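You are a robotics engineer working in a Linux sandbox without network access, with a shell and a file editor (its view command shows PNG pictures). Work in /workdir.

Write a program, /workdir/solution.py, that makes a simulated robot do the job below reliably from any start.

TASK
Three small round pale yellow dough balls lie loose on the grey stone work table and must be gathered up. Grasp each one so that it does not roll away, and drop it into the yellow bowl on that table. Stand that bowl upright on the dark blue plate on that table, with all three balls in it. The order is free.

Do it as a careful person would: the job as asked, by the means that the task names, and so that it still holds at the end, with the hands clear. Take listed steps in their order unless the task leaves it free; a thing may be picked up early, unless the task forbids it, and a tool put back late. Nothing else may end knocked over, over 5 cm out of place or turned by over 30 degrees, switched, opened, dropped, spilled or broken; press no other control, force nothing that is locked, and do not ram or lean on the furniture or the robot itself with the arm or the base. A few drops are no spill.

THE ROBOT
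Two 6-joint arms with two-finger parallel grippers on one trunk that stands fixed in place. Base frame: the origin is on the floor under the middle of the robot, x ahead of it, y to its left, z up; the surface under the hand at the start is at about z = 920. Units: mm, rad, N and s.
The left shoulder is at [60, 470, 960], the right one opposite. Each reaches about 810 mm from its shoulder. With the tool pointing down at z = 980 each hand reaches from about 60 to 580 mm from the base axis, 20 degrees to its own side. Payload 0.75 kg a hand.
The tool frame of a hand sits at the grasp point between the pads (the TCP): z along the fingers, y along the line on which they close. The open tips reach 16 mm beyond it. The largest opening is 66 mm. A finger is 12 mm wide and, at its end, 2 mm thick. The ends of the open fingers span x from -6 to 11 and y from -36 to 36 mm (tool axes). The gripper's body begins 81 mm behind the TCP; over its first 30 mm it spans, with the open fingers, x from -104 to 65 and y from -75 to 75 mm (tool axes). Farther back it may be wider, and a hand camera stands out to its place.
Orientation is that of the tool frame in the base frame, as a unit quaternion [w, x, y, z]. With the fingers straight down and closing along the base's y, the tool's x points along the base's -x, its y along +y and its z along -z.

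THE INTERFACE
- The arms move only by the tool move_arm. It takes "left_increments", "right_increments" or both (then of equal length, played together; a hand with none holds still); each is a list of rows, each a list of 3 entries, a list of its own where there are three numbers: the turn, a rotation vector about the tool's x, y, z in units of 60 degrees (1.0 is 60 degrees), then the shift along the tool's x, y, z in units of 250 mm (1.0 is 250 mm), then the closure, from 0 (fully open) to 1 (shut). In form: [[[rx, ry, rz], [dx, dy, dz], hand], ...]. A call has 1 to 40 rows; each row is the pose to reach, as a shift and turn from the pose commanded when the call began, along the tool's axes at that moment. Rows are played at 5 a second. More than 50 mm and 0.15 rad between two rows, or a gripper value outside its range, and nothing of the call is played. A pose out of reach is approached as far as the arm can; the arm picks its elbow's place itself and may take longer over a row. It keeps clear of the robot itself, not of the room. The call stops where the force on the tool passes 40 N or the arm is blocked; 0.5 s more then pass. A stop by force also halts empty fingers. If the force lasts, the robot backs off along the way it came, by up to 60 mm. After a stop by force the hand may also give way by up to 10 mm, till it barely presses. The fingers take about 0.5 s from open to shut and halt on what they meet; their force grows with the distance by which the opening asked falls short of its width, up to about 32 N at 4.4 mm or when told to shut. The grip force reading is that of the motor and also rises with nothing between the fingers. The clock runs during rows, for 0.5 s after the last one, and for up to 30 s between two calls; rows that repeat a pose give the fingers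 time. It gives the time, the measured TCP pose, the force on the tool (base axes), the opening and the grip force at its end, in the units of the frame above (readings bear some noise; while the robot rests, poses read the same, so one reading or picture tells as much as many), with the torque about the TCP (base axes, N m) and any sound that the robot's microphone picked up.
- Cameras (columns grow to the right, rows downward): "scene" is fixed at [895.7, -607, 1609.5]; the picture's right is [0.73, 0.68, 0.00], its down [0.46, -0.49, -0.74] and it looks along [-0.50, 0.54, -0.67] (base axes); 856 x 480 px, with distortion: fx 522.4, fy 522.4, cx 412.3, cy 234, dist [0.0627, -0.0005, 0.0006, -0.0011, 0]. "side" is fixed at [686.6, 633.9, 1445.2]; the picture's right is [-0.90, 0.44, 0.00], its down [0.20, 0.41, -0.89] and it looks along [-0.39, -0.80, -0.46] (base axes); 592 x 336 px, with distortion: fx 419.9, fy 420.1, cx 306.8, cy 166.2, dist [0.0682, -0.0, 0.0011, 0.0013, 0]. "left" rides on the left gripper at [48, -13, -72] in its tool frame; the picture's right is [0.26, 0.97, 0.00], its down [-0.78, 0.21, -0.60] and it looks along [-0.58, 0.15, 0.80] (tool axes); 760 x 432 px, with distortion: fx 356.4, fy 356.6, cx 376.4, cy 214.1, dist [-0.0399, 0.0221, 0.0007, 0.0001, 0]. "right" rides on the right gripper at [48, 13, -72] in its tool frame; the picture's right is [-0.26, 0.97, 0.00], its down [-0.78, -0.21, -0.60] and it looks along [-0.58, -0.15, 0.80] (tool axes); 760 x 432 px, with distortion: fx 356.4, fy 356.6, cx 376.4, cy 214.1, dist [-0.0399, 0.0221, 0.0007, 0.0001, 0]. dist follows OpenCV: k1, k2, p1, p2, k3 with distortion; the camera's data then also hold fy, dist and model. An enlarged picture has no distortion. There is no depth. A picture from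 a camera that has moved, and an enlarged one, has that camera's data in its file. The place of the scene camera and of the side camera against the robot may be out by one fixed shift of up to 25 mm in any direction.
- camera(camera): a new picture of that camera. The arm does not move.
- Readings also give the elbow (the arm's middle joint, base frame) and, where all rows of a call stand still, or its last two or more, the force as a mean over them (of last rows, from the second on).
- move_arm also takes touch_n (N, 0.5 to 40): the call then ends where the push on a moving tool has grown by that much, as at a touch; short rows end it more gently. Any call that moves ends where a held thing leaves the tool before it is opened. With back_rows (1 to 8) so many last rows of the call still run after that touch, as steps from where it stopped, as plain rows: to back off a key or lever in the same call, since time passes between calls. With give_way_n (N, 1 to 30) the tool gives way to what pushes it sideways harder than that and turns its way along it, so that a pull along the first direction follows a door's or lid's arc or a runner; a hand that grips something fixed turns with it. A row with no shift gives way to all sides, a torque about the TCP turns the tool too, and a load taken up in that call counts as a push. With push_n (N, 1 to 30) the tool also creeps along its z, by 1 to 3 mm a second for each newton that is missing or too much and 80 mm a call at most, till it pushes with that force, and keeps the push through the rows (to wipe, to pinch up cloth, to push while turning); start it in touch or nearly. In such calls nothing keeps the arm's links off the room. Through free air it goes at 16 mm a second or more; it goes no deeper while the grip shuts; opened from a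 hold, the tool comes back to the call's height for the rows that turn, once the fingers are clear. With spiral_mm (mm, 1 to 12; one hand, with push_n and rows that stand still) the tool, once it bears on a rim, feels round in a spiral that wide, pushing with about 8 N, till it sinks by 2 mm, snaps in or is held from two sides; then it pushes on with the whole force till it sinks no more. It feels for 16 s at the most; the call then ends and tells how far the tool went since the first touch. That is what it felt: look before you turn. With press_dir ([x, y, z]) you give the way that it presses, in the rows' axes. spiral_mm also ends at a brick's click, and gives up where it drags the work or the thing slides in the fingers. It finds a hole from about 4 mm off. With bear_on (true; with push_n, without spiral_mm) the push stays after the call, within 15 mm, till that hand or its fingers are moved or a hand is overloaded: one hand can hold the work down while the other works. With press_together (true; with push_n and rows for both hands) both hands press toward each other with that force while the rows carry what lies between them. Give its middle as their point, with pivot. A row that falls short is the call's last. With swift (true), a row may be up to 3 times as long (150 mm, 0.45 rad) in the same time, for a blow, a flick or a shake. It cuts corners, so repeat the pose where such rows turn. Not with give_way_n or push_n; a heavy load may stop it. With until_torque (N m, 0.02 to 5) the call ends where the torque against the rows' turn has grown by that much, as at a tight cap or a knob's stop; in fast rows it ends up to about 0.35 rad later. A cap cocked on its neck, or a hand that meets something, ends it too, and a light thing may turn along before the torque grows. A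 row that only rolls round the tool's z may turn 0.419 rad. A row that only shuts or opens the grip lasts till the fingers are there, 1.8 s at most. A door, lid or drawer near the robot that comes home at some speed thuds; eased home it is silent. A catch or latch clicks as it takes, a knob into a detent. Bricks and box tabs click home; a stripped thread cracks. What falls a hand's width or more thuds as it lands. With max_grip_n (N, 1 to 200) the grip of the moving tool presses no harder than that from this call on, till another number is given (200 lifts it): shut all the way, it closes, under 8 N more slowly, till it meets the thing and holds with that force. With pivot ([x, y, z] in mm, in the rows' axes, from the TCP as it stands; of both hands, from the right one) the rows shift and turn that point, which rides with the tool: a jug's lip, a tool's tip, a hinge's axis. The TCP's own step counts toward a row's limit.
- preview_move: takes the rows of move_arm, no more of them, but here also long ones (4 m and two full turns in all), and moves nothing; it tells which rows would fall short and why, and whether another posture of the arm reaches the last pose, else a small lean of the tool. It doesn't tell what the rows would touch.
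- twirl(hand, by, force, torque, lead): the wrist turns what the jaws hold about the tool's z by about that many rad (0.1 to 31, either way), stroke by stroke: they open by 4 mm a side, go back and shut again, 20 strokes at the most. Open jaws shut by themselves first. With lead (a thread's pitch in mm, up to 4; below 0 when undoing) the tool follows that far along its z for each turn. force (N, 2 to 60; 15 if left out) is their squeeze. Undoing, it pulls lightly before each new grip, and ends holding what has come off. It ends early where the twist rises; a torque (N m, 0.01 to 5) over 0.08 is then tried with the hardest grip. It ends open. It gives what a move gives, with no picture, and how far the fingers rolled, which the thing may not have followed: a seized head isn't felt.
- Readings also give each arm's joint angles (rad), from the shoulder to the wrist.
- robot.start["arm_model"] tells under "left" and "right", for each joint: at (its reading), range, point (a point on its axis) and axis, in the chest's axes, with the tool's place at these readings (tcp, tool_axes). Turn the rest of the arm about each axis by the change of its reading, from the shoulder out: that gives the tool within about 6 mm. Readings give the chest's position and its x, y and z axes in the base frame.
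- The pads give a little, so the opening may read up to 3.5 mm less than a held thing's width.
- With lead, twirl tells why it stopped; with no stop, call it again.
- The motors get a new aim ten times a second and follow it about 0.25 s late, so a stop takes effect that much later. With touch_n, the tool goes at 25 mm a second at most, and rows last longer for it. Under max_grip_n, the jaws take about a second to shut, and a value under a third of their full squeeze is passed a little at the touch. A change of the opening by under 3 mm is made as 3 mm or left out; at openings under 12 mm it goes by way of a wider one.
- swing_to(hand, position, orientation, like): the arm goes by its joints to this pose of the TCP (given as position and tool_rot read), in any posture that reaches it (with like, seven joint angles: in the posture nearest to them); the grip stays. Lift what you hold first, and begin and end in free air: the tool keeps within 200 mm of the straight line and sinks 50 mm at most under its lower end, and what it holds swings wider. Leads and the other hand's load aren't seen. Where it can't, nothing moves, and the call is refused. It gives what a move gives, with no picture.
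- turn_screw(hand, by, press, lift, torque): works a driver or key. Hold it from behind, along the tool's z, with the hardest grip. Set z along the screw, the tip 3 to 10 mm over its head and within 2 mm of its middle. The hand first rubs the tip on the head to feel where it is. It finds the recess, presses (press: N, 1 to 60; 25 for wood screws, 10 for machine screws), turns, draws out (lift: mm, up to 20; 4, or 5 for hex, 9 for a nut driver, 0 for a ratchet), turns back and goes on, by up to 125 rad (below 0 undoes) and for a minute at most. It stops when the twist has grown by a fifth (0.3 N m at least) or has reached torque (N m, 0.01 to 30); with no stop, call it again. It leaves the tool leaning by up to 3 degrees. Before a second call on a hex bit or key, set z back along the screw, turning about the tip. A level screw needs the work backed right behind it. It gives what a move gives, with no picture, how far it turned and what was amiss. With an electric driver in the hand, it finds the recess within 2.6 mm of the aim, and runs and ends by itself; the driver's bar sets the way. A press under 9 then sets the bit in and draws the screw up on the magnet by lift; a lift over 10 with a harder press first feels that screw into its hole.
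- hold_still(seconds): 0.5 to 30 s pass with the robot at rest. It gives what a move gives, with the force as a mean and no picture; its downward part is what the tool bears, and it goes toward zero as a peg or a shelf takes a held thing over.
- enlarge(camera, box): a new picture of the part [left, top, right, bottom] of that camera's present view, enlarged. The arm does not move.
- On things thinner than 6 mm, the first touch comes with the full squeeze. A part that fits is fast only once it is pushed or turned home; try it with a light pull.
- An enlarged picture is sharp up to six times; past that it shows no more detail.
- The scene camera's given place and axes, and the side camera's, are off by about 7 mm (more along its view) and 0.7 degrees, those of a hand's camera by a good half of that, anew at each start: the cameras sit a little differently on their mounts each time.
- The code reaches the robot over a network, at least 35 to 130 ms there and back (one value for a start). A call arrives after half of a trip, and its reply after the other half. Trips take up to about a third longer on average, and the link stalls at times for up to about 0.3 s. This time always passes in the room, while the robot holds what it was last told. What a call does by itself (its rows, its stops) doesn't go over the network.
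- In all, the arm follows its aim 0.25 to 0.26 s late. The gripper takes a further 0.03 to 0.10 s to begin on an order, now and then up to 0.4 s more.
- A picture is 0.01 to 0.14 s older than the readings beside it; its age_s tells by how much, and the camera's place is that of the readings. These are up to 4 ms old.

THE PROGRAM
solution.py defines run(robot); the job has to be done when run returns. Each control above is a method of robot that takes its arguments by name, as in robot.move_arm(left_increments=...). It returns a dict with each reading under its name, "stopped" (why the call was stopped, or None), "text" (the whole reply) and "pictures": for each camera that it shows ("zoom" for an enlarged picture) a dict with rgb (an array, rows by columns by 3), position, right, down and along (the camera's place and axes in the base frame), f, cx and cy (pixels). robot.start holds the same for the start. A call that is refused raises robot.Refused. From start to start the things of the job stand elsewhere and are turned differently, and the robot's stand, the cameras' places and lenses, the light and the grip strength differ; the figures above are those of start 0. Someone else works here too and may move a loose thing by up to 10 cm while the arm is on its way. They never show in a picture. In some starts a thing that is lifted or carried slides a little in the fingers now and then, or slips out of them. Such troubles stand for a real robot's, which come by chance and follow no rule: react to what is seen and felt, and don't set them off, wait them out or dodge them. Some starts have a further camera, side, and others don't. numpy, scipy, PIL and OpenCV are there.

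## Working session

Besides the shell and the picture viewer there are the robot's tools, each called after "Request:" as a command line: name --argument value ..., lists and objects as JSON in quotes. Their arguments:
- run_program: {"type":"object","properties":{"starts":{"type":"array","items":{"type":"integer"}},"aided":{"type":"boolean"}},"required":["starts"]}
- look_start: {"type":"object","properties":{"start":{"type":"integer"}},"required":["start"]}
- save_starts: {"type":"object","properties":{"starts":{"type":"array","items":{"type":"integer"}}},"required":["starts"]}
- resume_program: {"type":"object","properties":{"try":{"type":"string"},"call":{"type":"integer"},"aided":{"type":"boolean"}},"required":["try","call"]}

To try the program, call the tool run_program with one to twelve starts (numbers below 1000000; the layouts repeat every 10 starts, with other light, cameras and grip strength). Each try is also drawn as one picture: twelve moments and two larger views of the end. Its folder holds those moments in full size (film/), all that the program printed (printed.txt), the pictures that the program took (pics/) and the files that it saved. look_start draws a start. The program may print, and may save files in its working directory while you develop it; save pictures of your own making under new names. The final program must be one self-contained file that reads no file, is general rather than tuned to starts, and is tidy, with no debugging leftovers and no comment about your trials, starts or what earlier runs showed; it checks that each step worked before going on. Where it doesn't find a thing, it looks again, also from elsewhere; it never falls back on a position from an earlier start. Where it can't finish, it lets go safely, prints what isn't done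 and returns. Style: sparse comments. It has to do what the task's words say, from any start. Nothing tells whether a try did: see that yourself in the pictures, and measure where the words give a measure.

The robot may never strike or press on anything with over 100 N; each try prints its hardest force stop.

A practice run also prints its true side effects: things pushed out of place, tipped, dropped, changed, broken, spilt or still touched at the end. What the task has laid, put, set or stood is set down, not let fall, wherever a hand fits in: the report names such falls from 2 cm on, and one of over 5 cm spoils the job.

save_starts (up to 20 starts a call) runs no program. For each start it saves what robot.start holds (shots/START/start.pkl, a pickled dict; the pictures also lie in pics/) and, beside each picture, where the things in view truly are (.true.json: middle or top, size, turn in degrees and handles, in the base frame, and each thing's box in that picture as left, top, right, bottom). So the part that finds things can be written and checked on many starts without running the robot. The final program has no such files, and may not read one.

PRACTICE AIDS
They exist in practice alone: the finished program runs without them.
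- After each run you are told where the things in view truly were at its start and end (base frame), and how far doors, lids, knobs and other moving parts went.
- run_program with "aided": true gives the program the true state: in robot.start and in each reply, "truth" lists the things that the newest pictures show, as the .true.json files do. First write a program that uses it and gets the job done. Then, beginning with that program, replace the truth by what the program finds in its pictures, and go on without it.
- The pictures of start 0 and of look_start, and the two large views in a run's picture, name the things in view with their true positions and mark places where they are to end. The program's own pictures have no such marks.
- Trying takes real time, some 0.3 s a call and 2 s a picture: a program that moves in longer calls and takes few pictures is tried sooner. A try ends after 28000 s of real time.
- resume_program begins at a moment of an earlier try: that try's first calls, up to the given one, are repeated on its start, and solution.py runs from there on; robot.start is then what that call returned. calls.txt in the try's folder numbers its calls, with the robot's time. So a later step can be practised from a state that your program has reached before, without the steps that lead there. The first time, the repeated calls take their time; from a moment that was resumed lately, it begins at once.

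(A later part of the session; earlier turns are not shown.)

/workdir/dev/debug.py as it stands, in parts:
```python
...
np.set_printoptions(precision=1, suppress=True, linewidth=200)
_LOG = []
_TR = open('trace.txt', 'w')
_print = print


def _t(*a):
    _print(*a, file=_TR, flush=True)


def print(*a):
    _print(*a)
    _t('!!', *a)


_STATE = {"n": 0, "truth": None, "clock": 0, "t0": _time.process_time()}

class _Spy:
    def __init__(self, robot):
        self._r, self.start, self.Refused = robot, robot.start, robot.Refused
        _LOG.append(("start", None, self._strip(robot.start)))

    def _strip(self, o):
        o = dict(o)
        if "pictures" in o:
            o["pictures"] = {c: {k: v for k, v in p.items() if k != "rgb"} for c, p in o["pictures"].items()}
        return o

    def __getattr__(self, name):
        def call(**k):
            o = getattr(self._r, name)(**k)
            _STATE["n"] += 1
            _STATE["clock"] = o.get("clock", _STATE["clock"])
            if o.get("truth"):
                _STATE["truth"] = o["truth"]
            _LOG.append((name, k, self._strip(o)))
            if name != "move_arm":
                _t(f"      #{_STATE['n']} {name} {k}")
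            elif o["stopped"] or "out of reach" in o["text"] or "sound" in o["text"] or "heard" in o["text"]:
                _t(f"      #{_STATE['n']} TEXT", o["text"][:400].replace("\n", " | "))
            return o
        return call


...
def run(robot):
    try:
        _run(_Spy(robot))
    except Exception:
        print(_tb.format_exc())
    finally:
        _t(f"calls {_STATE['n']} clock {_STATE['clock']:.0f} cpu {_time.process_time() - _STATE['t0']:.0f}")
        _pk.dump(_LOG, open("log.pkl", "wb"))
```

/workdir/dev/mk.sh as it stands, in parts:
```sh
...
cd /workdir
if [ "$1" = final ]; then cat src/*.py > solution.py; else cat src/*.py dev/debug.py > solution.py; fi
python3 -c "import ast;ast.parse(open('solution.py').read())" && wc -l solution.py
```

Request:
run_program --starts '[1,2,3,5,6,7,8,9,13]' --aided true

```text
start 1: the program ran to its end; ended at 231 s after 156 calls; force stops 0; side effects: none; picture: runs/007_start1/film.png
truly, at the start (base frame, mm): masa ball middle [559.0, 72.0, 935.0], turned 27.0 degrees; egg bowl middle [371.0, -138.0, 950.0], turned -135.0 degrees; masa ball middle [409.0, -18.0, 935.0], turned -125.0 degrees; masa ball middle [554.0, -27.0, 935.0], turned 91.0 degrees; side plate middle [528.0, -277.0, 932.0], turned 153.0 degrees; pasta roller crank middle [665.0, 309.0, 972.0], turned to 0.0 degrees (shut 0.0, open 360.0)
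truly, at the end (base frame, mm): masa ball middle [559.0, 72.0, 935.0], turned 27.0 degrees; egg bowl middle [537.0, -282.0, 959.0], turned -163.0 degrees; masa ball middle [512.0, -294.0, 949.0], turned -153.0 degrees; masa ball middle [551.0, -281.0, 949.0], turned 63.0 degrees; side plate middle [528.0, -277.0, 932.0], turned 153.0 degrees; pasta roller crank middle [665.0, 309.0, 972.0], turned to 0.0 degrees (shut 0.0, open 360.0)
truly, parts that move: pasta roller crank turns from 0 (shut) to 360 (open) degrees: 0 at the start, 0 to 0 on the way, 0 at the end; kitchen scale tare button slides from 0 (shut) to 2 (open) mm: -0 at the start, -0 to -0 on the way, -0 at the end; front pasta roll turns from 0 (shut) to 360 (open) degrees: 0 at the start, 0 to 0 on the way, 0 at the end; back pasta roll turns from 0 (shut) to 360 (open) degrees: 0 at the start, 0 to 0 on the way, 0 at the end; pasta thickness dial turns from 0 (shut) to 180 (open) degrees: -0 at the start, -0 to -0 on the way, -0 at the end
mera': 'right'}
      find hand bowl [ 370.9 -144.3  913.5] d [ 0.3  5.2 -3.8] q 0.76 sup 0.31 lean 1 err [-0.1 -6.3 -6.5]
   #136 right go [ 408.7 -201.2  965. ] miss [-0.1 -0.3  0.3] 0.1deg tilt 19 w 26.0 F [2.9 0.6 6. ]
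      #137 camera {'camera': 'right'}
   #138 right opening (0,) {} -> 4.8 grip 31.7
== carry_bowl after #138 t=209 right   
   #139 right go [ 408.3 -200.8 1006.5] miss [ 0.  -0.5 -5.9] 0.6deg tilt 19 w 4.8 F [ -0.8  -0.5 -12.2]
      #140 camera {'camera': 'scene'}
      find scene plate [ 529.8 -285.6  920. ] d [-0.2  0.   0. ] q 0.99 sup 0.92 lean 2 err [ 1.8 -8.6  0. ]
   #141 right go [ 540.  -352.5 1006.5] miss [-0.2  0.4 -0.2] 0.3deg tilt 19 w 4.8 F [-23.4  -0.9 -10.4]
      #142 camera {'camera': 'right'}
      glimpse hand plate None near [ 529.8 -285.6  920. ]
      #143 camera {'camera': 'scene'}
      glimpse scene plate [ 529.4 -287.3  920. ] d [-0.4 -1.7  0. ] q 0.00 sup 0.24 lean 0 err [  1.4 -10.3   0. ]
   #144 right go [ 539.8 -353.4 1002.5] miss [-0.1  0.3 -0.9] 0.3deg tilt 19 w 4.8 F [23.6  2.5  2. ]
      #147 camera {'camera': 'right'}
== let_go after #147 t=218
   #148 right opening (26.0,) {} -> 25.7 grip 0.1
   #150 right opening (66.0,) {} -> 65.8 grip 0.1
== survey after #150 t=222
   #151 right go [ 310.2 -469.8 1160. ] miss [-2.2  1.   2.8] 0.9deg tilt 10 w 65.8 F [ 9.9  0.8 10.9]
      #152 camera {'camera': 'scene'}
      find scene bowl [ 540.7 -284.6  920. ] d [11.2  1.9  0. ] q 0.89 sup 0.74 lean 3 err [ 3.7 -2.6 -8. ]
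      find scene plate None near [ 529.6 -286.4  920. ]
      loose inside [13.9 14.4] [-13.9 -14.4] shift [ 3.3 -4.  -1.6]
   #153 right go [ 446.7 -323.6 1150. ] miss [-0.3  1.8 -1.1] 0.4deg tilt 10 w 65.8 F [-15.3  -5.  -14.2]
      #154 camera {'camera': 'right'}
      find hand bowl [ 538.1 -289.1  926.3] d [-2.2 -0.9 -4.7] q 0.93 sup 0.74 lean 2 err [ 1.1 -7.1 -1.7]
      #155 camera {'camera': 'scene'}
      find scene bowl [ 541.  -285.2  920. ] d [0.7 3.  0. ] q 0.96 sup 0.60 lean 3 err [ 4.  -3.2 -8. ]
      find scene plate None near [ 529.6 -286.4  920. ]
      loose inside [13.9 14.4] [-13.9 -14.4] shift [ 3.3 -4.  -1.6]
      glimpse hand plate [ 527.7 -286.   923.3] d [-12.8   2.8   3.3] q 0.69 sup 0.28 lean 1 err [-0.3 -9.   3.3]
      loose inside [13.9 14.4] [-13.9 -14.4] shift [ 3.3 -3.9 -1.7]
   #156 right go [ 310.2 -469.8 1160. ] miss [-1.  -0.4  2. ] 0.5deg tilt 10 w 65.8 F [10.9  1.3  9.4]
Not done: only 2 of the 3 balls are in the bowl.
calls 156 clock 231 cpu 30

start 2: the program ran to its end; ended at 358 s after 252 calls; force stops 0; side effects: none; picture: runs/007_start2/film.png
truly, at the start (base frame, mm): masa ball middle [622.0, 228.0, 935.0], turned -29.0 degrees; egg bowl middle [359.0, 15.0, 950.0], turned 38.0 degrees; masa ball middle [474.0, 144.0, 935.0], turned -12.0 degrees; masa ball middle [583.0, 180.0, 935.0], turned 53.0 degrees; side plate middle [583.0, -143.0, 932.0], turned -33.0 degrees
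truly, at the end (base frame, mm): masa ball middle [612.0, -123.0, 952.0], turned -46.0 degrees; egg bowl middle [582.0, -138.0, 959.0], turned 18.0 degrees; masa ball middle [575.0, -107.0, 950.0], turned -43.0 degrees; masa ball middle [586.0, -157.0, 949.0], turned -14.0 degrees; side plate middle [583.0, -143.0, 932.0], turned -33.0 degrees
truly, parts that move: pasta roller crank turns from 0 (shut) to 360 (open) degrees: 0 at the start, 0 to 0 on the way, 0 at the end; front pasta roll turns from 0 (shut) to 360 (open) degrees: 0 at the start, 0 to 0 on the way, 0 at the end; back pasta roll turns from 0 (shut) to 360 (open) degrees: 0 at the start, 0 to 0 on the way, 0 at the end; pasta thickness dial turns from 0 (shut) to 180 (open) degrees: -0 at the start, -0 to -0 on the way, -0 at the end; kitchen scale tare button slides from 0 (shut) to 2 (open) mm: -0 at the start, -0 to -0 on the way, -0 at the end
lt 21 w 26.1 F [3.5 2.2 7.7]
      #231 camera {'camera': 'right'}
      find hand bowl [357.7   9.1 916.8] d [ 1.4  3.8 -2.2] q 0.73 sup 0.29 lean 0 err [-1.3 -5.9 -3.2]
   #232 right go [373.7 -57.3 968.6] miss [-1.   0.3 -2.7] 0.3deg tilt 21 w 26.1 F [-1.6 -1.7  4.3]
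      #233 camera {'camera': 'right'}
   #234 right opening (0,) {} -> 2.7 grip 32.9
== carry_bowl after #234 t=333 right   
   #235 right go [ 372.3  -56.7 1007.2] miss [ 0.  -1.4 -3.1] 0.7deg tilt 21 w 2.7 F [ -0.6  -0.9 -11.7]
      #236 camera {'camera': 'scene'}
      find scene plate [ 582.  -147.9  920. ] d [-0.1 -0.   0. ] q 0.85 sup 0.81 lean 1 err [-1.  -4.9  0. ]
   #237 right go [ 565.7 -213.3 1007.2] miss [ 1.7  0.4 -2.7] 0.5deg tilt 21 w 2.7 F [-23.2 -10.4 -11.9]
      #238 camera {'camera': 'right'}
      glimpse hand plate None near [ 582.  -147.9  920. ]
      #239 camera {'camera': 'scene'}
      glimpse scene plate [ 582.8 -147.9  920. ] d [ 0.8 -0.   0. ] q 0.78 sup 0.50 lean 1 err [-0.2 -4.9  0. ]
   #240 right go [ 566.1 -213.3 1003.2] miss [-0.5  0.1 -5.5] 1.1deg tilt 21 w 2.7 F [29.8 11.5  2.7]
      #243 camera {'camera': 'right'}
== let_go after #243 t=343
   #244 right opening (26.0,) {} -> 25.7 grip 0.1
   #246 right opening (66.0,) {} -> 65.9 grip 0.1
== survey after #246 t=348
   #247 right go [ 310. -470. 1160.] miss [-0.7  0.5  1.6] 0.8deg tilt 10 w 65.9 F [11.2  2.3  8.7]
      #248 camera {'camera': 'scene'}
      find scene bowl [ 570.7 -141.5  920. ] d [-11.6   6.4   0. ] q 1.00 sup 0.74 lean 1 err [-11.3  -3.5  -8. ]
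      find scene plate None near [ 582.4 -147.9  920. ]
      loose inside [-10.8  16.9] [ 10.8 -16.8] [20.   1.1] shift [  5.8  -6.2 -10. ]
   #249 right go [ 494.7 -196.  1150. ] miss [-23.  -12.3  -1.5] 0.3deg tilt 10 w 65.9 F [-21.5 -14.1 -17.3]
      #250 camera {'camera': 'right'}
      find hand bowl [ 576.3 -137.   929.4] d [-3.   5.7 -1.6] q 1.00 sup 0.69 lean 2 err [-5.7  1.   1.4]
      #251 camera {'camera': 'scene'}
      find scene bowl [ 570.9 -141.6  920. ] d [-8.4  1.   0. ] q 1.00 sup 0.75 lean 1 err [-11.1  -3.6  -8. ]
      find scene plate None near [ 582.4 -147.9  920. ]
      loose inside [-10.8  16.9] [ 10.8 -16.8] [20.   1.1] shift [  5.8  -6.2 -10. ]
      glimpse hand plate None near [ 579.3 -142.6  920. ]
      loose inside [-10.8  16.9] [ 10.8 -16.8] [20.   1.1] shift [  5.5  -6.  -10.4]
   #252 right go [ 310. -470. 1160.] miss [ 6.7 -0.8  6.8] 0.4deg tilt 10 w 65.9 F [10.8  0.6  9. ]
calls 252 clock 358 cpu 57

start 3: the program ran to its end; ended at 556 s after 416 calls; force stops 0; side effects: none; picture: runs/007_start3/film.png
truly, at the start (base frame, mm): masa ball middle [534.0, 26.0, 935.0], turned 112.0 degrees; egg bowl middle [333.0, -73.0, 950.0], turned 36.0 degrees; masa ball middle [453.0, 98.0, 935.0], turned 78.0 degrees; masa ball middle [463.0, 4.0, 935.0], turned -135.0 degrees; side plate middle [509.0, -170.0, 932.0], turned -135.0 degrees; pasta roller crank middle [630.0, 344.0, 972.0], turned to 0.0 degrees (shut 0.0, open 360.0)
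truly, at the end (base frame, mm): masa ball middle [365.0, -60.0, 945.0], turned 153.0 degrees; egg bowl middle [333.0, -73.0, 950.0], turned 37.0 degrees; masa ball middle [350.0, -95.0, 940.0], turned 54.0 degrees; masa ball middle [328.0, -48.0, 940.0], turned -132.0 degrees; side plate middle [509.0, -170.0, 932.0], turned -135.0 degrees
truly, parts that move: pasta roller crank turns from 0 (shut) to 360 (open) degrees: 0 at the start, 0 to 0 on the way, 0 at the end; front pasta roll turns from 0 (shut) to 360 (open) degrees: 0 at the start, 0 to 0 on the way, 0 at the end; back pasta roll turns from 0 (shut) to 360 (open) degrees: 0 at the start, 0 to 0 on the way, 0 at the end; pasta thickness dial turns from 0 (shut) to 180 (open) degrees: -0 at the start, -0 to -0 on the way, -0 at the end; kitchen scale tare button slides from 0 (shut) to 2 (open) mm: -0 at the start, -0 to -0 on the way, -0 at the end
-75.3 918.5] d [ 5.4 -5.5 -1.5] q 0.76 sup 0.31 lean 0 err [ 6.1 -2.3 -1.5]
   #398 right go [ 379.1 -151.7 1022. ] miss [-0.6  0.2  0.2] 0.4deg tilt 19 w 26.0 F [2.6 0.4 7.2]
      #399 camera {'camera': 'right'}
      find hand bowl None near [339.1 -75.3 918.5]
Looking again: the bowl was lost from sight.
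== let_go after #399 t=532
   #401 right opening (66.0,) {} -> 65.8 grip 0.0
== survey after #401 t=535
   #402 right go [ 310.1 -470.  1160. ] miss [ 0.2 -1.8  1.9] 0.5deg tilt 10 w 65.8 F [ 9.8  1.5 10.6]
      #403 camera {'camera': 'scene'}
      find scene bowl [333.9 -69.6 920. ] d [0.2 0.2 0. ] q 1.00 sup 0.88 lean 2 err [0.9 3.4 0. ]
      find scene plate [ 510.5 -162.5  920. ] d [0. 0. 0.] q 0.79 sup 0.76 lean 1 err [1.5 7.5 0. ]
      loose [377.5  74.6] q0.46 inside [  9.  -17.8] [-9.1 17.8] [20.  -1.1] shift [-6.3  8.8 -5.2]
   #404 right go [ 277.5 -152.1 1150. ] miss [-2.8  2.5  0.7] 0.2deg tilt 10 w 65.8 F [ -7.7 -13.  -13.3]
      #405 camera {'camera': 'right'}
      find hand bowl [339.1 -72.2 929.9] d [ 5.2 -2.6  9.9] q 0.90 sup 0.81 lean 1 err [6.1 0.8 9.9]
      #406 camera {'camera': 'scene'}
      find scene bowl [334.  -69.9 920. ] d [ 0.  -0.4  0. ] q 1.00 sup 0.86 lean 1 err [1.  3.1 0. ]
      find scene plate [ 510.6 -162.4  920. ] d [0.1 0.1 0. ] q 0.79 sup 0.76 lean 1 err [1.6 7.6 0. ]
      loose [377.5  74.6] q0.46 inside [  9.  -17.8] [-9.1 17.8] [20.  -1.1] shift [-6.3  8.8 -5.2]
      loose [377.5  74.6] q0.46 inside [  9.  -17.8] [-9.1 17.8] [20.  -1.1] shift [-6.4  8.7 -5.4]
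== pick_bowl after #406 t=542
   #407 right go [ 277.5 -152.5 1150. ] miss [-0.9  0.4  0.9] 0.3deg tilt 10 w 65.8 F [ 7.6 13.6  8.2]
      #408 camera {'camera': 'right'}
   #409 right opening (26.0,) {} -> 26.0 grip 0.0
   #410 right go [ 383.8 -166.9 1089.7] miss [ 2.5 -0.1 -0.7] 0.3deg tilt 19 w 26.0 F [-16.4 -10.3 -10.6]
      #411 camera {'camera': 'right'}
      find hand bowl [338.9 -75.3 918.5] d [ 4.9 -5.4 -1.5] q 0.69 sup 0.28 lean 1 err [ 5.9 -2.3 -1.5]
   #412 right go [ 378.8 -151.7 1022.1] miss [-3.3 -0.9 -2.4] 0.5deg tilt 19 w 26.0 F [3.  2.6 7.8]
      #413 camera {'camera': 'right'}
      find hand bowl None near [338.9 -75.3 918.5]
Looking again: the bowl was lost from sight.
== let_go after #413 t=550
   #415 right opening (66.0,) {} -> 65.8 grip 0.1
   #416 right go [ 310.1 -470.  1160. ] miss [-0.8 -0.5  1.9] 0.3deg tilt 10 w 65.8 F [ 9.5  1.  11. ]
Not done: the bowl does not stand on the plate.
calls 416 clock 556 cpu 84

start 5: the program ran to its end; ended at 295 s after 204 calls; force stops 0; side effects: none; picture: runs/007_start5/film.png
truly, at the start (base frame, mm): masa ball middle [595.0, 144.0, 935.0], turned -60.0 degrees; egg bowl middle [390.0, -118.0, 950.0], turned -39.0 degrees; masa ball middle [473.0, 25.0, 935.0], turned 115.0 degrees; masa ball middle [570.0, 23.0, 935.0], turned 73.0 degrees; side plate middle [586.0, -224.0, 932.0], turned -42.0 degrees
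truly, at the end (base frame, mm): masa ball middle [567.0, -236.0, 949.0], turned -131.0 degrees; egg bowl middle [594.0, -224.0, 959.0], turned -67.0 degrees; masa ball middle [612.0, -224.0, 949.0], turned 114.0 degrees; masa ball middle [582.0, -197.0, 952.0], turned 53.0 degrees; side plate middle [586.0, -224.0, 932.0], turned -42.0 degrees
truly, parts that move: kitchen scale tare button slides from 0 (shut) to 2 (open) mm: -0 at the start, -0 to -0 on the way, -0 at the end; front pasta roll turns from 0 (shut) to 360 (open) degrees: 0 at the start, 0 to 0 on the way, 0 at the end; pasta thickness dial turns from 0 (shut) to 180 (open) degrees: -0 at the start, -0 to -0 on the way, -0 at the end; back pasta roll turns from 0 (shut) to 360 (open) degrees: 0 at the start, 0 to 0 on the way, 0 at the end; pasta roller crank turns from 0 (shut) to 360 (open) degrees: 0 at the start, 0 to 0 on the way, 0 at the end
 404.3 -213.2 1019.4] miss [-2.5 -0.6 -1.1] 0.2deg tilt 21 w 25.9 F [2.4 1.1 6.9]
      #184 camera {'camera': 'right'}
      find hand bowl [ 391.2 -121.6  913.6] d [ 3.3  6.7 -2.7] q 0.83 sup 0.33 lean 2 err [ 1.2 -3.6 -6.4]
   #185 right go [ 411.6 -186.8  965.5] miss [ 0.6  2.2 -0.1] 0.1deg tilt 21 w 25.9 F [2.1 0.2 6.7]
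      #186 camera {'camera': 'right'}
   #187 right opening (0,) {} -> 5.0 grip 33.1
== carry_bowl after #187 t=269 right   
   #188 right go [ 412.1 -184.3 1005.6] miss [-0.4 -1.7 -6.5] 0.9deg tilt 21 w 5.0 F [ -1.2   0.1 -12.6]
      #189 camera {'camera': 'scene'}
      find scene plate [ 592.2 -227.1  920. ] d [-0.1 -0.1  0. ] q 0.84 sup 0.72 lean 1 err [ 6.2 -3.1  0. ]
   #190 right go [ 588.1 -293.1 1005.6] miss [ 0.4 -0.  -2.8] 0.4deg tilt 21 w 5.0 F [-26.6  -5.5 -10.6]
      #191 camera {'camera': 'right'}
      glimpse hand plate [ 582.9 -228.2  918.8] d [-9.2 -1.1 -1.2] q 0.00 sup 0.18 lean 0 err [-3.1 -4.2 -1.2]
   #192 right go [ 583.5 -293.6 1001.6] miss [ 2.2 -0.1 -4. ] 0.5deg tilt 21 w 5.0 F [28.4  6.8  0.6]
      #195 camera {'camera': 'right'}
== let_go after #195 t=279
   #196 right opening (26.0,) {} -> 25.9 grip 0.0
   #198 right opening (66.0,) {} -> 65.9 grip 0.1
== survey after #198 t=284
   #199 right go [ 310. -470. 1160.] miss [ 0.3 -2.7  0.6] 0.8deg tilt 10 w 65.9 F [10.1  2.1  8.6]
      #200 camera {'camera': 'scene'}
      find scene bowl [ 586.7 -232.8  920. ] d [-0.8 -5.1  0. ] q 1.00 sup 0.76 lean 0 err [-7.3 -8.8 -8. ]
      find scene plate None near [ 587.5 -227.7  920. ]
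      loose inside [13.6 14.6] [-13.7 -14.6] [-9.7 17.5] shift [ 10.8 -12.9   3.6]
   #201 right go [ 506.5 -269.1 1150. ] miss [-2.1  5.  -1.7] 0.2deg tilt 10 w 65.9 F [-24.3 -10.8 -18.1]
      #202 camera {'camera': 'right'}
      find hand bowl [ 593.5 -232.3  927.3] d [-4.1 -4.2 -3.7] q 0.95 sup 0.67 lean 1 err [-0.5 -8.3 -0.7]
      #203 camera {'camera': 'scene'}
      find scene bowl [ 586.7 -232.3  920. ] d [-11.   -4.2   0. ] q 1.00 sup 0.82 lean 1 err [-7.3 -8.3 -8. ]
      find scene plate None near [ 587.5 -227.7  920. ]
      loose inside [13.6 14.6] [-13.7 -14.6] [-9.7 17.5] shift [ 10.8 -12.9   3.6]
      glimpse hand plate [ 586.2 -229.2  924.7] d [-11.4  -1.6   4.7] q 0.51 sup 0.21 lean 0 err [ 0.2 -5.2  4.7]
      loose inside [13.6 14.6] [-13.7 -14.6] [-9.7 17.5] shift [ 10.9 -12.9   3.8]
   #204 right go [ 310. -470. 1160.] miss [-3.5  0.8  5.2] 0.7deg tilt 10 w 65.9 F [10.6  1.8  9.3]
calls 204 clock 295 cpu 35

start 6: the program ran to its end; ended at 487 s after 336 calls; force stops 0; side effects: side plate a5 was pushed out of place; picture: runs/007_start6/film.png
truly, at the start (base frame, mm): masa ball middle [472.0, 99.0, 935.0], turned -40.0 degrees; egg bowl middle [356.0, -60.0, 950.0], turned -34.0 degrees; masa ball middle [521.0, 152.0, 935.0], turned -60.0 degrees; masa ball middle [586.0, 115.0, 935.0], turned 105.0 degrees; side plate middle [562.0, -180.0, 932.0], turned -70.0 degrees
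truly, at the end (base frame, mm): masa ball middle [687.0, -214.0, 956.0], turned -72.0 degrees; egg bowl middle [652.0, -223.0, 963.0], turned -75.0 degrees; masa ball middle [658.0, -239.0, 951.0], turned -124.0 degrees; masa ball middle [653.0, -194.0, 955.0], turned 39.0 degrees; side plate middle [661.0, -247.0, 932.0], turned -85.0 degrees
truly, parts that move: pasta roller crank turns from 0 (shut) to 360 (open) degrees: 0 at the start, 0 to 0 on the way, 0 at the end; front pasta roll turns from 0 (shut) to 360 (open) degrees: 0 at the start, 0 to 0 on the way, 0 at the end; back pasta roll turns from 0 (shut) to 360 (open) degrees: 0 at the start, 0 to 0 on the way, 0 at the end; pasta thickness dial turns from 0 (shut) to 180 (open) degrees: -0 at the start, -0 to -0 on the way, -0 at the end; kitchen scale tare button slides from 0 (shut) to 2 (open) mm: -0 at the start, -0 to -0 on the way, -0 at the end
up 0.28 lean 1 err [-4.2 -5.4 -3.2]
      loose inside [  9.5 -17.6] [-9.5 17.6] [20.  -0.5] shift [ 11.   10.8 -16.7]
== pick_bowl after #316 t=457
   #317 right go [ 557.2 -265.5 1150. ] miss [-44.2 -17.1  -1.6] 0.4deg tilt 10 w 65.9 F [-20.1  -7.4 -14.8]
      #318 camera {'camera': 'right'}
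   #319 right opening (26.0,) {} -> 25.9 grip 0.0
   #320 right go [ 566.7 -300.3 1099.2] miss [ 0.9 -1.8  2.5] 0.4deg tilt 21 w 25.9 F [24.   8.2 12.7]
      #321 camera {'camera': 'right'}
      find hand bowl None near [ 649.7 -227.4  931. ]
Looking again: the bowl was lost from sight.
== let_go after #321 t=464
   #323 right opening (66.0,) {} -> 65.9 grip 0.0
== survey after #323 t=467
   #324 right go [ 309.9 -470.  1160. ] miss [-2.2  0.7  3.3] 0.6deg tilt 10 w 65.9 F [10.9  1.6  8.4]
      #325 camera {'camera': 'scene'}
      find scene bowl [ 651.  -240.7  920. ] d [  1.3 -13.3   0. ] q 1.00 sup 0.79 lean 1 err [ -1.  -17.7  -5. ]
      find scene plate None near [ 656.8 -252.4  920. ]
      loose inside [  9.5 -17.6] [-9.5 17.6] [20.  -0.5] shift [ 11.   10.8 -16.7]
   #326 right go [ 557.1 -265.7 1150. ] miss [-45.4 -17.6  -4.5] 0.2deg tilt 10 w 65.9 F [-24.1 -10.8 -19. ]
      #327 camera {'camera': 'right'}
      find hand bowl [ 643.4 -224.8  933.3] d [-6.2  2.9  2.3] q 1.00 sup 0.83 lean 5 err [-8.6 -1.8  8.3]
      #328 camera {'camera': 'scene'}
      find scene bowl [ 651.2 -240.6  920. ] d [  1.6 -12.9   0. ] q 1.00 sup 0.75 lean 1 err [ -0.8 -17.6  -5. ]
      find scene plate None near [ 656.8 -252.4  920. ]
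      loose inside [  9.5 -17.6] [-9.5 17.6] [20.  -0.5] shift [ 11.   10.8 -16.7]
      glimpse hand plate [ 658.3 -253.   914.8] d [  8.6 -25.5  -5.2] q 0.00 sup 0.26 lean 1 err [-2.7 -6.  -5.2]
      loose inside [  9.5 -17.6] [-9.5 17.6] [20.  -0.5] shift [ 10.9  10.6 -17.1]
== pick_bowl after #328 t=474
   #329 right go [ 557.2 -265.5 1150. ] miss [-44.8 -17.3  -1. ] 0.4deg tilt 10 w 65.9 F [-24.7  -9.3 -18.7]
      #330 camera {'camera': 'right'}
   #331 right opening (26.0,) {} -> 25.9 grip 0.1
   #332 right go [ 566.7 -300.4 1099.2] miss [ 3.6 -0.2  2.5] 0.5deg tilt 21 w 25.9 F [23.3  7.4 10.1]
      #333 camera {'camera': 'right'}
      find hand bowl None near [ 649.7 -227.5  931. ]
Looking again: the bowl was lost from sight.
== let_go after #333 t=480
   #335 right opening (66.0,) {} -> 65.9 grip 0.1
   #336 right go [ 309.9 -470.  1160. ] miss [-1.1  1.4  6. ] 0.7deg tilt 10 w 65.9 F [10.7  1.5  9.2]
calls 336 clock 487 cpu 53

start 7: the program ran to its end; ended at 203 s after 132 calls; force stops 0; side effects: none; picture: runs/007_start7/film.png
truly, at the start (base frame, mm): masa ball middle [518.0, 115.0, 935.0], turned -153.0 degrees; egg bowl middle [322.0, -105.0, 950.0], turned 40.0 degrees; masa ball middle [388.0, -2.0, 935.0], turned 149.0 degrees; masa ball middle [418.0, 63.0, 935.0], turned -127.0 degrees; side plate middle [540.0, -243.0, 932.0], turned 0.0 degrees; pasta roller crank middle [630.0, 344.0, 972.0], turned to 0.0 degrees (shut 0.0, open 360.0)
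truly, at the end (base frame, mm): masa ball middle [537.0, -251.0, 949.0], turned 136.0 degrees; egg bowl middle [549.0, -235.0, 959.0], turned 18.0 degrees; masa ball middle [388.0, -2.0, 935.0], turned 149.0 degrees; masa ball middle [571.0, -231.0, 949.0], turned -153.0 degrees; side plate middle [540.0, -243.0, 932.0], turned 0.0 degrees; pasta roller crank middle [630.0, 344.0, 972.0], turned to 0.0 degrees (shut 0.0, open 360.0)
truly, parts that move: pasta roller crank turns from 0 (shut) to 360 (open) degrees: 0 at the start, 0 to 0 on the way, 0 at the end; kitchen scale tare button slides from 0 (shut) to 2 (open) mm: -0 at the start, -0 to -0 on the way, -0 at the end; front pasta roll turns from 0 (shut) to 360 (open) degrees: 0 at the start, 0 to 0 on the way, 0 at the end; back pasta roll turns from 0 (shut) to 360 (open) degrees: 0 at the start, 0 to 0 on the way, 0 at the end; pasta thickness dial turns from 0 (shut) to 180 (open) degrees: -0 at the start, -0 to -0 on the way, -0 at the end
2 -1.6] 0.3deg tilt 19 w 26.1 F [0.  1.9 6.5]
      #111 camera {'camera': 'right'}
      find hand bowl [ 318.8 -105.6  919.9] d [ 1.5  0.7 -1. ] q 0.95 sup 0.42 lean 1 err [-3.2 -0.6 -0.1]
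   #112 right go [251.2 -95.7 971.4] miss [-1.  -1.1 -1.5] 0.3deg tilt 19 w 26.1 F [-1.4  2.3  5.8]
      #113 camera {'camera': 'right'}
   #114 right opening (0,) {} -> 2.9 grip 33.2
== carry_bowl after #114 t=177 right   
   #115 right go [ 251.9  -97.5 1010.2] miss [-0.5  0.1 -4.9] 0.6deg tilt 19 w 2.9 F [  1.8   1.5 -12.7]
      #116 camera {'camera': 'scene'}
      find scene plate [ 540.3 -241.6  920. ] d [-0.3 -0.3  0. ] q 0.69 sup 0.67 lean 1 err [0.3 1.4 0. ]
   #117 right go [ 485.8 -201.9 1010.2] miss [ 0.   0.2 -1.6] 0.3deg tilt 19 w 2.9 F [-14.7 -12.7  -8.9]
      #118 camera {'camera': 'right'}
      glimpse hand plate None near [ 540.3 -241.6  920. ]
      #119 camera {'camera': 'scene'}
      glimpse scene plate [ 543.2 -237.1  920. ] d [2.9 4.6 0. ] q 0.47 sup 0.28 lean 1 err [3.2 5.9 0. ]
   #120 right go [ 487.2 -199.7 1006.2] miss [ 0.3 -0.7  0. ] 0.1deg tilt 19 w 2.9 F [-15.8 -13.7  -9.2]
      #123 camera {'camera': 'right'}
== let_go after #123 t=188
   #124 right opening (26.0,) {} -> 25.8 grip 0.0
   #126 right opening (66.0,) {} -> 65.8 grip 0.1
== survey after #126 t=193
   #127 right go [ 309.8 -469.8 1160. ] miss [-4.9 -1.1  4.2] 0.9deg tilt 10 w 65.8 F [9.7 1.2 7.2]
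      #128 camera {'camera': 'scene'}
      find scene bowl [ 545.1 -243.3  920. ] d [ 3.4 -4.   0. ] q 1.00 sup 0.65 lean 1 err [-3.9 -8.3 -8. ]
      find scene plate None near [ 541.7 -239.3  920. ]
      loose inside [11.8 16.1] [  8.3 -18.2] shift [-2.4 -2.8  4.8]
   #129 right go [ 458.  -279.3 1150. ] miss [ 1.6  2.6 -3.3] 0.3deg tilt 10 w 65.8 F [-16.   -8.3 -14.1]
      #130 camera {'camera': 'right'}
      find hand bowl [ 544.5 -232.8  933.9] d [-3.7  3.3  2.9] q 0.83 sup 0.49 lean 1 err [-4.5  2.2  5.9]
      #131 camera {'camera': 'scene'}
      find scene bowl [ 545.4 -243.4  920. ] d [-2.7 -7.4  0. ] q 1.00 sup 0.67 lean 0 err [-3.6 -8.4 -8. ]
      find scene plate None near [ 541.7 -239.3  920. ]
      loose inside [11.8 16.1] [  8.3 -18.2] shift [-2.4 -2.8  4.8]
      glimpse hand plate None near [ 548.3 -236.   920. ]
      loose inside [11.8 16.1] [  8.3 -18.2] shift [-2.6 -2.9  4.3]
   #132 right go [ 309.8 -469.8 1160. ] miss [-2.2 -0.4  4.7] 0.6deg tilt 10 w 65.8 F [8.6 2.3 8.5]
Not done: only 2 of the 3 balls are in the bowl.
calls 132 clock 203 cpu 24

start 8: the program ran to its end; ended at 187 s after 133 calls; force stops 0; side effects: none; picture: runs/007_start8/film.png
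truly, at the start (base frame, mm): masa ball middle [383.0, 114.0, 935.0], turned 126.0 degrees; egg bowl middle [381.0, -162.0, 950.0], turned -90.0 degrees; masa ball middle [352.0, 47.0, 935.0], turned 3.0 degrees; masa ball middle [472.0, 6.0, 935.0], turned 115.0 degrees; side plate middle [709.0, -138.0, 932.0], turned -77.0 degrees; front pasta roll middle [435.0, 305.0, 1032.0], turned to 0.0 degrees (shut 0.0, open 360.0); pasta roller crank middle [302.0, 338.0, 972.0], turned to 0.0 degrees (shut 0.0, open 360.0); back pasta roll middle [435.0, 338.0, 1032.0], turned to 0.0 degrees (shut 0.0, open 360.0); pasta thickness dial middle [536.0, 335.0, 1030.0], turned to -0.0 degrees (shut 0.0, open 180.0); kitchen scale middle [630.0, 125.0, 929.0], turned 0.0 degrees
truly, at the end (base frame, mm): masa ball middle [723.0, -110.0, 952.0], turned -101.0 degrees; egg bowl middle [721.0, -144.0, 959.0], turned -159.0 degrees; masa ball middle [715.0, -167.0, 949.0], turned -109.0 degrees; masa ball middle [690.0, -135.0, 949.0], turned 49.0 degrees; side plate middle [709.0, -138.0, 932.0], turned -77.0 degrees; back pasta roll middle [435.0, 338.0, 1032.0], turned to 0.0 degrees (shut 0.0, open 360.0); pasta roller crank middle [302.0, 338.0, 972.0], turned to 0.0 degrees (shut 0.0, open 360.0); front pasta roll middle [435.0, 305.0, 1032.0], turned to 0.0 degrees (shut 0.0, open 360.0); pasta thickness dial middle [536.0, 335.0, 1030.0], turned to -0.0 degrees (shut 0.0, open 180.0); pasta dough middle [590.0, 395.0, 928.0], turned 0.0 degrees
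truly, parts that move: front pasta roll turns from 0 (shut) to 360 (open) degrees: 0 at the start, 0 to 0 on the way, 0 at the end; pasta roller crank turns from 0 (shut) to 360 (open) degrees: 0 at the start, 0 to 0 on the way, 0 at the end; back pasta roll turns from 0 (shut) to 360 (open) degrees: 0 at the start, 0 to 0 on the way, 0 at the end; pasta thickness dial turns from 0 (shut) to 180 (open) degrees: -0 at the start, -0 to -0 on the way, -0 at the end; kitchen scale tare button slides from 0 (shut) to 2 (open) mm: -0 at the start, -0 to -0 on the way, -0 at the end
lt 53 w 26.1 F [-7.8 -9.9  0.4]
      #108 camera {'camera': 'right'}
      find hand bowl [ 401.1 -139.6  916.2] d [-13.5  19.2  -0.1] q 1.00 sup 0.44 lean 2 err [-7.9  9.4 -3.8]
   #111 right go [ 334.1 -128.   965.2] miss [ 0.6 -2.1 -1.3] 0.5deg tilt 53 w 26.1 F [-0.1  1.1 -3.1]
      #112 camera {'camera': 'right'}
   #113 right opening (0,) {} -> 5.1 grip 20.0
== carry_bowl after #113 t=156 right   
   #115 right go [ 338.3 -130.8 1012.3] miss [ 0.8 -1.  -2. ] 0.8deg tilt 53 w 3.1 F [ 1.6  2.1 -9.9]
      #116 camera {'camera': 'scene'}
      find scene plate [ 707.6 -138.2  920. ] d [ 0.3 -0.9  0. ] q 0.66 sup 0.58 lean 1 err [-1.4 -0.2  0. ]
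   #118 right go [ 650.1 -111.5 1012.3] miss [ 1.3 -0.6 -5.7] 0.6deg tilt 53 w 3.1 F [ -3.2  -2.2 -12.4]
      #119 camera {'camera': 'right'}
      glimpse hand plate None near [ 707.6 -138.2  920. ]
      #120 camera {'camera': 'scene'}
      glimpse scene plate [ 707.5 -137.7  920. ] d [-0.1  0.6  0. ] q 0.00 sup 0.19 lean 0 err [-1.5  0.3  0. ]
   #121 right go [ 650.1 -111.2 1008.3] miss [ 1.1 -1.1 -2. ] 0.3deg tilt 53 w 3.1 F [30.5 16.  -0.8]
      #124 camera {'camera': 'right'}
== let_go after #124 t=170
   #125 right opening (26.0,) {} -> 26.1 grip 0.1
   #127 right opening (66.0,) {} -> 65.9 grip 0.0
== survey after #127 t=175
   #128 right go [ 310.1 -470.  1160. ] miss [-1.9  0.7  5.2] 1.3deg tilt 10 w 65.9 F [11.   1.5  9.3]
      #129 camera {'camera': 'scene'}
      find scene bowl [ 717.1 -138.6  920. ] d [ 9.5 -0.6  0. ] q 0.86 sup 0.58 lean 1 err [-3.9  5.4 -8. ]
      find scene plate None near [ 707.5 -138.   920. ]
      loose inside [14.6 13.6] [-14.5 -13.7] [-4.4 19.5] shift [ 4.4 -9.4  2.6]
   #130 right go [ 630.1 -187.9 1150. ] miss [-128.3  -63.4   -3.9] 0.5deg tilt 10 w 65.9 F [-24.5 -12.9 -19.9]
      #131 camera {'camera': 'right'}
      find hand bowl [ 724.7 -166.9  923.8] d [  4.9 -23.4  -7.2] q 1.00 sup 0.97 lean 2 err [  3.7 -22.9  -4.2]
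      #132 camera {'camera': 'scene'}
      find scene bowl [ 717.  -138.6  920. ] d [-2.7  5.   0. ] q 0.83 sup 0.54 lean 1 err [-4.   5.4 -8. ]
      find scene plate None near [ 707.5 -138.   920. ]
      loose inside [14.6 13.6] [-14.5 -13.7] [-4.4 19.5] shift [ 4.4 -9.4  2.6]
      glimpse hand plate None near [ 720.1 -143.8  920. ]
      loose inside [14.6 13.6] [-14.5 -13.7] [-4.4 19.5] shift [  5.  -10.1   3.5]
   #133 right go [ 310.1 -470.  1160. ] miss [-2.6  0.5  0.8] 0.8deg tilt 10 w 65.9 F [9.9 1.6 8.9]
calls 133 clock 187 cpu 18

start 9: the program ran to its end; ended at 698 s after 502 calls; force stops 0; side effects: none; picture: runs/007_start9/film.png
truly, at the start (base frame, mm): masa ball middle [612.0, 263.0, 935.0], turned -112.0 degrees; egg bowl middle [364.0, 53.0, 950.0], turned -133.0 degrees; masa ball middle [438.0, 148.0, 935.0], turned 20.0 degrees; masa ball middle [532.0, 248.0, 935.0], turned 26.0 degrees; side plate middle [544.0, -103.0, 932.0], turned 36.0 degrees
truly, at the end (base frame, mm): masa ball middle [521.0, 136.0, 935.0], turned -131.0 degrees; egg bowl middle [364.0, 53.0, 950.0], turned -133.0 degrees; masa ball middle [383.0, 33.0, 940.0], turned 141.0 degrees; masa ball middle [352.0, 73.0, 940.0], turned -4.0 degrees; side plate middle [544.0, -103.0, 932.0], turned 36.0 degrees
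truly, parts that move: pasta roller crank turns from 0 (shut) to 360 (open) degrees: 0 at the start, 0 to 0 on the way, 0 at the end; front pasta roll turns from 0 (shut) to 360 (open) degrees: 0 at the start, 0 to 0 on the way, 0 at the end; back pasta roll turns from 0 (shut) to 360 (open) degrees: 0 at the start, 0 to 0 on the way, 0 at the end; pasta thickness dial turns from 0 (shut) to 180 (open) degrees: -0 at the start, -0 to -0 on the way, -0 at the end; kitchen scale tare button slides from 0 (shut) to 2 (open) mm: -0 at the start, -0 to -0 on the way, -0 at the end
d scene plate [ 547.9 -102.1  920. ] d [0.1 0.3 0. ] q 0.77 sup 0.60 lean 2 err [3.9 0.9 0. ]
      loose [482.5 182.6] q0.68 [417.5  52.2] q0.33 [377.8   9. ] q0.34 inside [-11.8  16.1] [ 11.9 -16.1] shift [20.6 -3.  -8.2]
   #488 left go [ 357.3   41.2 1032. ] miss [ 2.9 -0.2  0.8] 0.3deg tilt 16 w 37.8 F [ 15.1 -20.5   6.1]
      #489 camera {'camera': 'left'}
      find hand bowl None near [365.8  55.1 920. ]
      #490 camera {'camera': 'scene'}
      find scene bowl [367.5  54.4 920. ] d [ 1.7 -0.7  0. ] q 0.93 sup 0.67 lean 2 err [3.5 1.4 0. ]
      find scene plate [ 547.8 -102.3  920. ] d [-0.1 -0.3  0. ] q 0.81 sup 0.62 lean 2 err [3.8 0.7 0. ]
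      loose [417.5  52.2] q0.33 [377.8   9. ] q0.34 inside [-11.8  16.1] [ 11.9 -16.1] shift [20.6 -3.  -8.2]
   #491 left go [ 359.    40.4 1032. ] miss [ 0.3  1.  -1.1] 0.5deg tilt 16 w 37.8 F [ 15.3 -18.1   5.5]
      #492 camera {'camera': 'left'}
      find hand bowl None near [367.5  54.4 920. ]
      #493 camera {'camera': 'scene'}
      find scene bowl [368.1  54.2 920. ] d [ 0.6 -0.2  0. ] q 0.91 sup 0.65 lean 1 err [4.1 1.2 0. ]
      find scene plate [ 547.8 -102.3  920. ] d [-0. -0.  0.] q 0.83 sup 0.64 lean 2 err [3.8 0.7 0. ]
      loose [417.5  52.2] q0.33 [377.8   9. ] q0.34 inside [-11.8  16.1] [ 11.9 -16.1] shift [20.6 -3.  -8.2]
   #494 left go [ 359.7   40.3 1032. ] miss [-0.8 -1.   1.1] 0.3deg tilt 16 w 37.8 F [-12.9  16.8  -6.7]
      #495 camera {'camera': 'left'}
      find hand bowl None near [368.1  54.2 920. ]
      #496 camera {'camera': 'scene'}
      find scene bowl [369.7  54.1 920. ] d [ 1.6 -0.1  0. ] q 0.96 sup 0.68 lean 1 err [5.7 1.1 0. ]
      find scene plate [ 547.9 -102.3  920. ] d [ 0.1 -0.   0. ] q 0.80 sup 0.62 lean 2 err [3.9 0.7 0. ]
      loose [417.5  52.2] q0.33 [377.8   9. ] q0.34 inside [-11.8  16.1] [ 11.9 -16.1] shift [20.6 -3.  -8.2]
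== put_ball_down after #496 t=683 left 
   #497 left go [517.4 138.7 967.2] miss [-1.   1.  -1.7] 0.3deg tilt 12 w 37.8 F [ 24.4 -17.5   3.8]
   #498 left go [521.6 135.7 943.7] miss [0.2 0.2 0.2] 0.1deg tilt 12 w 37.8 F [ 3.2 -2.3  6.2]
   #499 left opening (60.0,) {} -> 59.7 grip 0.0
Looking again: the bowl was lost from sight.
== let_go after #499 t=691
   #501 left opening (66.0,) {} -> 65.6 grip 0.0
   #502 left go [ 310.  470. 1160.] miss [-2.3 -0.7  2.5] 0.7deg tilt 10 w 65.6 F [11.1 -1.8  7.6]
Not done: only 2 of the 3 balls are in the bowl.
Not done: the bowl does not stand on the plate.
calls 502 clock 698 cpu 128

start 13: the program ran to its end; ended at 281 s after 200 calls; force stops 0; side effects: none; picture: runs/007_start13/film.png
truly, at the start (base frame, mm): masa ball middle [534.0, 26.0, 935.0], turned 112.0 degrees; egg bowl middle [333.0, -73.0, 950.0], turned 36.0 degrees; masa ball middle [453.0, 98.0, 935.0], turned 78.0 degrees; masa ball middle [463.0, 4.0, 935.0], turned -135.0 degrees; side plate middle [509.0, -170.0, 932.0], turned -135.0 degrees; pasta roller crank middle [630.0, 344.0, 972.0], turned to 0.0 degrees (shut 0.0, open 360.0)
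truly, at the end (base frame, mm): masa ball middle [547.0, -170.0, 953.0], turned 134.0 degrees; egg bowl middle [513.0, -168.0, 959.0], turned 10.0 degrees; masa ball middle [515.0, -198.0, 949.0], turned 29.0 degrees; masa ball middle [511.0, -147.0, 949.0], turned -158.0 degrees; side plate middle [509.0, -170.0, 932.0], turned -135.0 degrees; pasta roller crank middle [630.0, 344.0, 972.0], turned to 0.0 degrees (shut 0.0, open 360.0)
truly, parts that move: pasta roller crank turns from 0 (shut) to 360 (open) degrees: 0 at the start, 0 to 0 on the way, 0 at the end; front pasta roll turns from 0 (shut) to 360 (open) degrees: 0 at the start, 0 to 0 on the way, 0 at the end; back pasta roll turns from 0 (shut) to 360 (open) degrees: 0 at the start, 0 to 0 on the way, 0 at the end; pasta thickness dial turns from 0 (shut) to 180 (open) degrees: -0 at the start, -0 to -0 on the way, -0 at the end; kitchen scale tare button slides from 0 (shut) to 2 (open) mm: -0 at the start, -0 to -0 on the way, -0 at the end
0.5  0.  -1.4] 0.2deg tilt 19 w 25.5 F [1.9 1.  6.5]
      #179 camera {'camera': 'right'}
      find hand bowl [336.2 -73.9 917.7] d [-4.   1.2 -1.4] q 0.60 sup 0.26 lean 1 err [ 3.2 -0.9 -2.3]
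   #180 right go [ 334.  -142.1  969.2] miss [ 0.8 -0.1 -0.1] 0.3deg tilt 19 w 25.5 F [2.5 1.7 7.4]
      #181 camera {'camera': 'right'}
   #182 right opening (0,) {} -> 2.8 grip 33.3
== carry_bowl after #182 t=258 right   
   #183 right go [ 334.3 -141.3 1011. ] miss [-0.5 -0.8 -6.8] 0.9deg tilt 19 w 2.8 F [  0.    0.5 -13.3]
      #184 camera {'camera': 'scene'}
      find scene plate [ 509.5 -168.2  920. ] d [-0.   0.2  0. ] q 0.69 sup 0.68 lean 0 err [0.5 1.8 0. ]
   #185 right go [ 483.3 -230.3 1011. ] miss [-0.3 -0.3 -1.4] 0.5deg tilt 19 w 2.8 F [-18.2  -7.  -10.1]
      #186 camera {'camera': 'right'}
      glimpse hand plate None near [ 509.5 -168.2  920. ]
      #187 camera {'camera': 'scene'}
      glimpse scene plate [ 509.5 -168.1  920. ] d [-0.   0.1  0. ] q 0.60 sup 0.42 lean 0 err [0.5 1.9 0. ]
   #188 right go [ 483.3 -230.3 1007. ] miss [ 1.  -1.1 -2.4] 0.1deg tilt 19 w 2.8 F [19.4  9.5  0.7]
      #191 camera {'camera': 'right'}
== let_go after #191 t=267
   #192 right opening (26.0,) {} -> 25.8 grip 0.1
   #194 right opening (66.0,) {} -> 65.8 grip 0.1
== survey after #194 t=271
   #195 right go [ 310.1 -469.9 1160. ] miss [-1.5  2.4  3.7] 1.0deg tilt 10 w 65.8 F [10.3  2.   8.3]
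      #196 camera {'camera': 'scene'}
      find scene bowl [ 506.1 -172.8  920. ] d [-3.4 -4.7  0. ] q 0.81 sup 0.54 lean 2 err [-6.9 -4.8 -8. ]
      find scene plate None near [ 509.5 -168.1  920. ]
      loose inside [  8.8 -18. ] [-8.8 17.9] [20.  -1.2] shift [ -8.1 -27.4 -25.2]
   #197 right go [ 428.9 -222.9 1150. ] miss [ 2.2 -0.6 -3.4] 0.2deg tilt 10 w 65.8 F [-15.5 -11.3 -14.9]
      #198 camera {'camera': 'right'}
      find hand bowl [ 519.2 -173.   936.1] d [ 7.2 -5.7  5.1] q 0.87 sup 0.58 lean 4 err [ 6.2 -5.   8.1]
      #199 camera {'camera': 'scene'}
      find scene bowl [ 505.8 -172.1  920. ] d [-6.2 -4.9  0. ] q 0.84 sup 0.57 lean 2 err [-7.2 -4.1 -8. ]
      find scene plate None near [ 509.5 -168.1  920. ]
      loose inside [  8.8 -18. ] [-8.8 17.9] [20.  -1.2] shift [ -8.1 -27.4 -25.2]
      glimpse hand plate None near [ 511.7 -166.7  920. ]
      loose inside [  8.8 -18. ] [-8.8 17.9] [20.  -1.2] shift [ -7.7 -27.3 -24.6]
   #200 right go [ 310.1 -469.9 1160. ] miss [0.2 0.  3.2] 0.3deg tilt 10 w 65.8 F [9.1 1.6 9. ]
calls 200 clock 281 cpu 35
```

```bash
cd /workdir; python3 - <<'E'
s=open('dev/debug.py').read()
s=s.replace("_LOG = []","_LOG = []\n_TR = open('trace.txt', 'w')\n_print = print\n\n\ndef _t(*a):\n    _print(*a, file=_TR, flush=True)\n\n\ndef print(*a):\n    _print(*a)\n    _t('!!', *a)\n\n")
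head,tail=s.split("class _Spy:")
tail=tail.replace("print(","_t(").replace("_t(_tb.format_exc())","print(_tb.format_exc())")
open('dev/debug.py','w').write(head+"class _Spy:"+tail)
E
for s in 1 2 3 5 6 7 8 9 13; do echo "--- $s"; grep -B1 -E "Looking again|stopped|TEXT" runs/007_start$s/printed.txt | grep -v '^--' | cut -c1-200 | head -14; done
```

```text
--- 1
      find hand ball None near [564.6  78.4 920. ]
Looking again: a ball is not where it was seen.
      find hand ball None near [755.9 414.  920. ]
Looking again: a ball is not where it was seen.
      find hand ball None near [566.9  71.5 920. ]
Looking again: a ball is not where it was seen.
      find hand ball None near [755.  412.8 920. ]
Looking again: a ball is not where it was seen.
      find hand ball None near [567.3  71.8 920. ]
Looking again: a ball is not where it was seen.
      find hand ball None near [755.4 412.4 920. ]
Looking again: a ball is not where it was seen.
--- 2
   #83 left opening (60.0,) {} -> 59.7 grip 0.0
Looking again: the bowl was lost from sight.
   #117 left opening (60.0,) {} -> 60.1 grip 0.1
Looking again: the bowl was lost from sight.
   #151 left opening (60.0,) {} -> 60.1 grip 0.1
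Looking again: the bowl was lost from sight.
   #184 left opening (60.0,) {} -> 59.7 grip 0.1
Looking again: the bowl was lost from sight.
--- 3
   #86 right opening (60.0,) {} -> 59.8 grip 0.1
Looking again: the bowl was lost from sight.
   #119 right opening (60.0,) {} -> 59.8 grip 0.1
Looking again: the bowl was lost from sight.
   #152 right opening (60.0,) {} -> 59.5 grip 0.0
Looking again: the bowl was lost from sight.
   #185 right opening (60.0,) {} -> 59.8 grip 0.1
Looking again: the bowl was lost from sight.
   #218 right opening (60.0,) {} -> 59.5 grip 0.0
Looking again: the bowl was lost from sight.
   #251 right opening (60.0,) {} -> 60.1 grip 0.1
Looking again: the bowl was lost from sight.
   #284 right opening (60.0,) {} -> 59.5 grip 0.1
Looking again: the bowl was lost from sight.
--- 5
   #33 right opening (60.0,) {} -> 59.8 grip 0.1
Looking again: the bowl was lost from sight.
      find hand ball None near [552.8   9.5 912.5]
Looking again: a ball was lost from sight.
      find hand ball None near [351.4  14.4 920. ]
Looking again: a ball is not where it was seen.
   #119 left opening (60.0,) {} -> 59.7 grip 0.0
Looking again: the bowl was lost from sight.
--- 6
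      find hand ball None near [545.1 170.8 926.8]
Looking again: a ball was lost from sight.
   #52 left opening (60.0,) {} -> 59.7 grip 0.1
Looking again: the bowl was lost from sight.
   #86 left opening (60.0,) {} -> 59.5 grip 0.1
Looking again: the bowl was lost from sight.
   #177 left opening (60.0,) {} -> 59.5 grip 0.0
Looking again: the bowl was lost from sight.
      find hand bowl None near [ 650.5 -228.8  931. ]
Looking again: the bowl was lost from sight.
      find hand bowl None near [ 650.4 -228.9  931. ]
Looking again: the bowl was lost from sight.
      find hand bowl None near [ 650.2 -228.6  931. ]
Looking again: the bowl was lost from sight.
--- 7
      find hand ball None near [390.   -2.8 920. ]
Looking again: a ball is not where it was seen.
      find hand ball None near [379.    6.5 920. ]
Looking again: a ball is not where it was seen.
      find hand ball None near [382.2   3.7 920. ]
Looking again: a ball was lost from sight.
      find hand ball None near [387.4   2.4 920. ]
Looking again: a ball is not where it was seen.
--- 8
   #93 right opening (0,) {} -> 0.0 grip 15.8
Looking again: the fingers missed the bowl's rim.
--- 9
   #57 left opening (60.0,) {} -> 60.5 grip 0.0
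Looking again: the bowl was lost from sight.
      find hand ball None near [580.3 218.4 924.3]
Looking again: a ball was lost from sight.
   #106 left opening (60.0,) {} -> 59.7 grip 0.0
Looking again: the bowl was lost from sight.
   #140 left opening (60.0,) {} -> 60.5 grip 0.1
Looking again: the bowl was lost from sight.
   #173 left opening (60.0,) {} -> 60.5 grip 0.0
Looking again: the bowl was lost from sight.
   #234 left opening (60.0,) {} -> 59.7 grip 0.0
Looking again: the bowl was lost from sight.
   #267 left opening (60.0,) {} -> 60.2 grip 0.1
Looking again: the bowl was lost from sight.
--- 13
      find hand ball None near [401.5  82.  920. ]
Looking again: a ball is not where it was seen.
   #92 right opening (60.0,) {} -> 60.5 grip 0.0
Looking again: the bowl was lost from sight.
   #125 right opening (60.0,) {} -> 59.6 grip 0.1
Looking again: the bowl was lost from sight.
      find hand ball None near [499.4   8.3 918.4]
Looking again: a ball was lost from sight.
```

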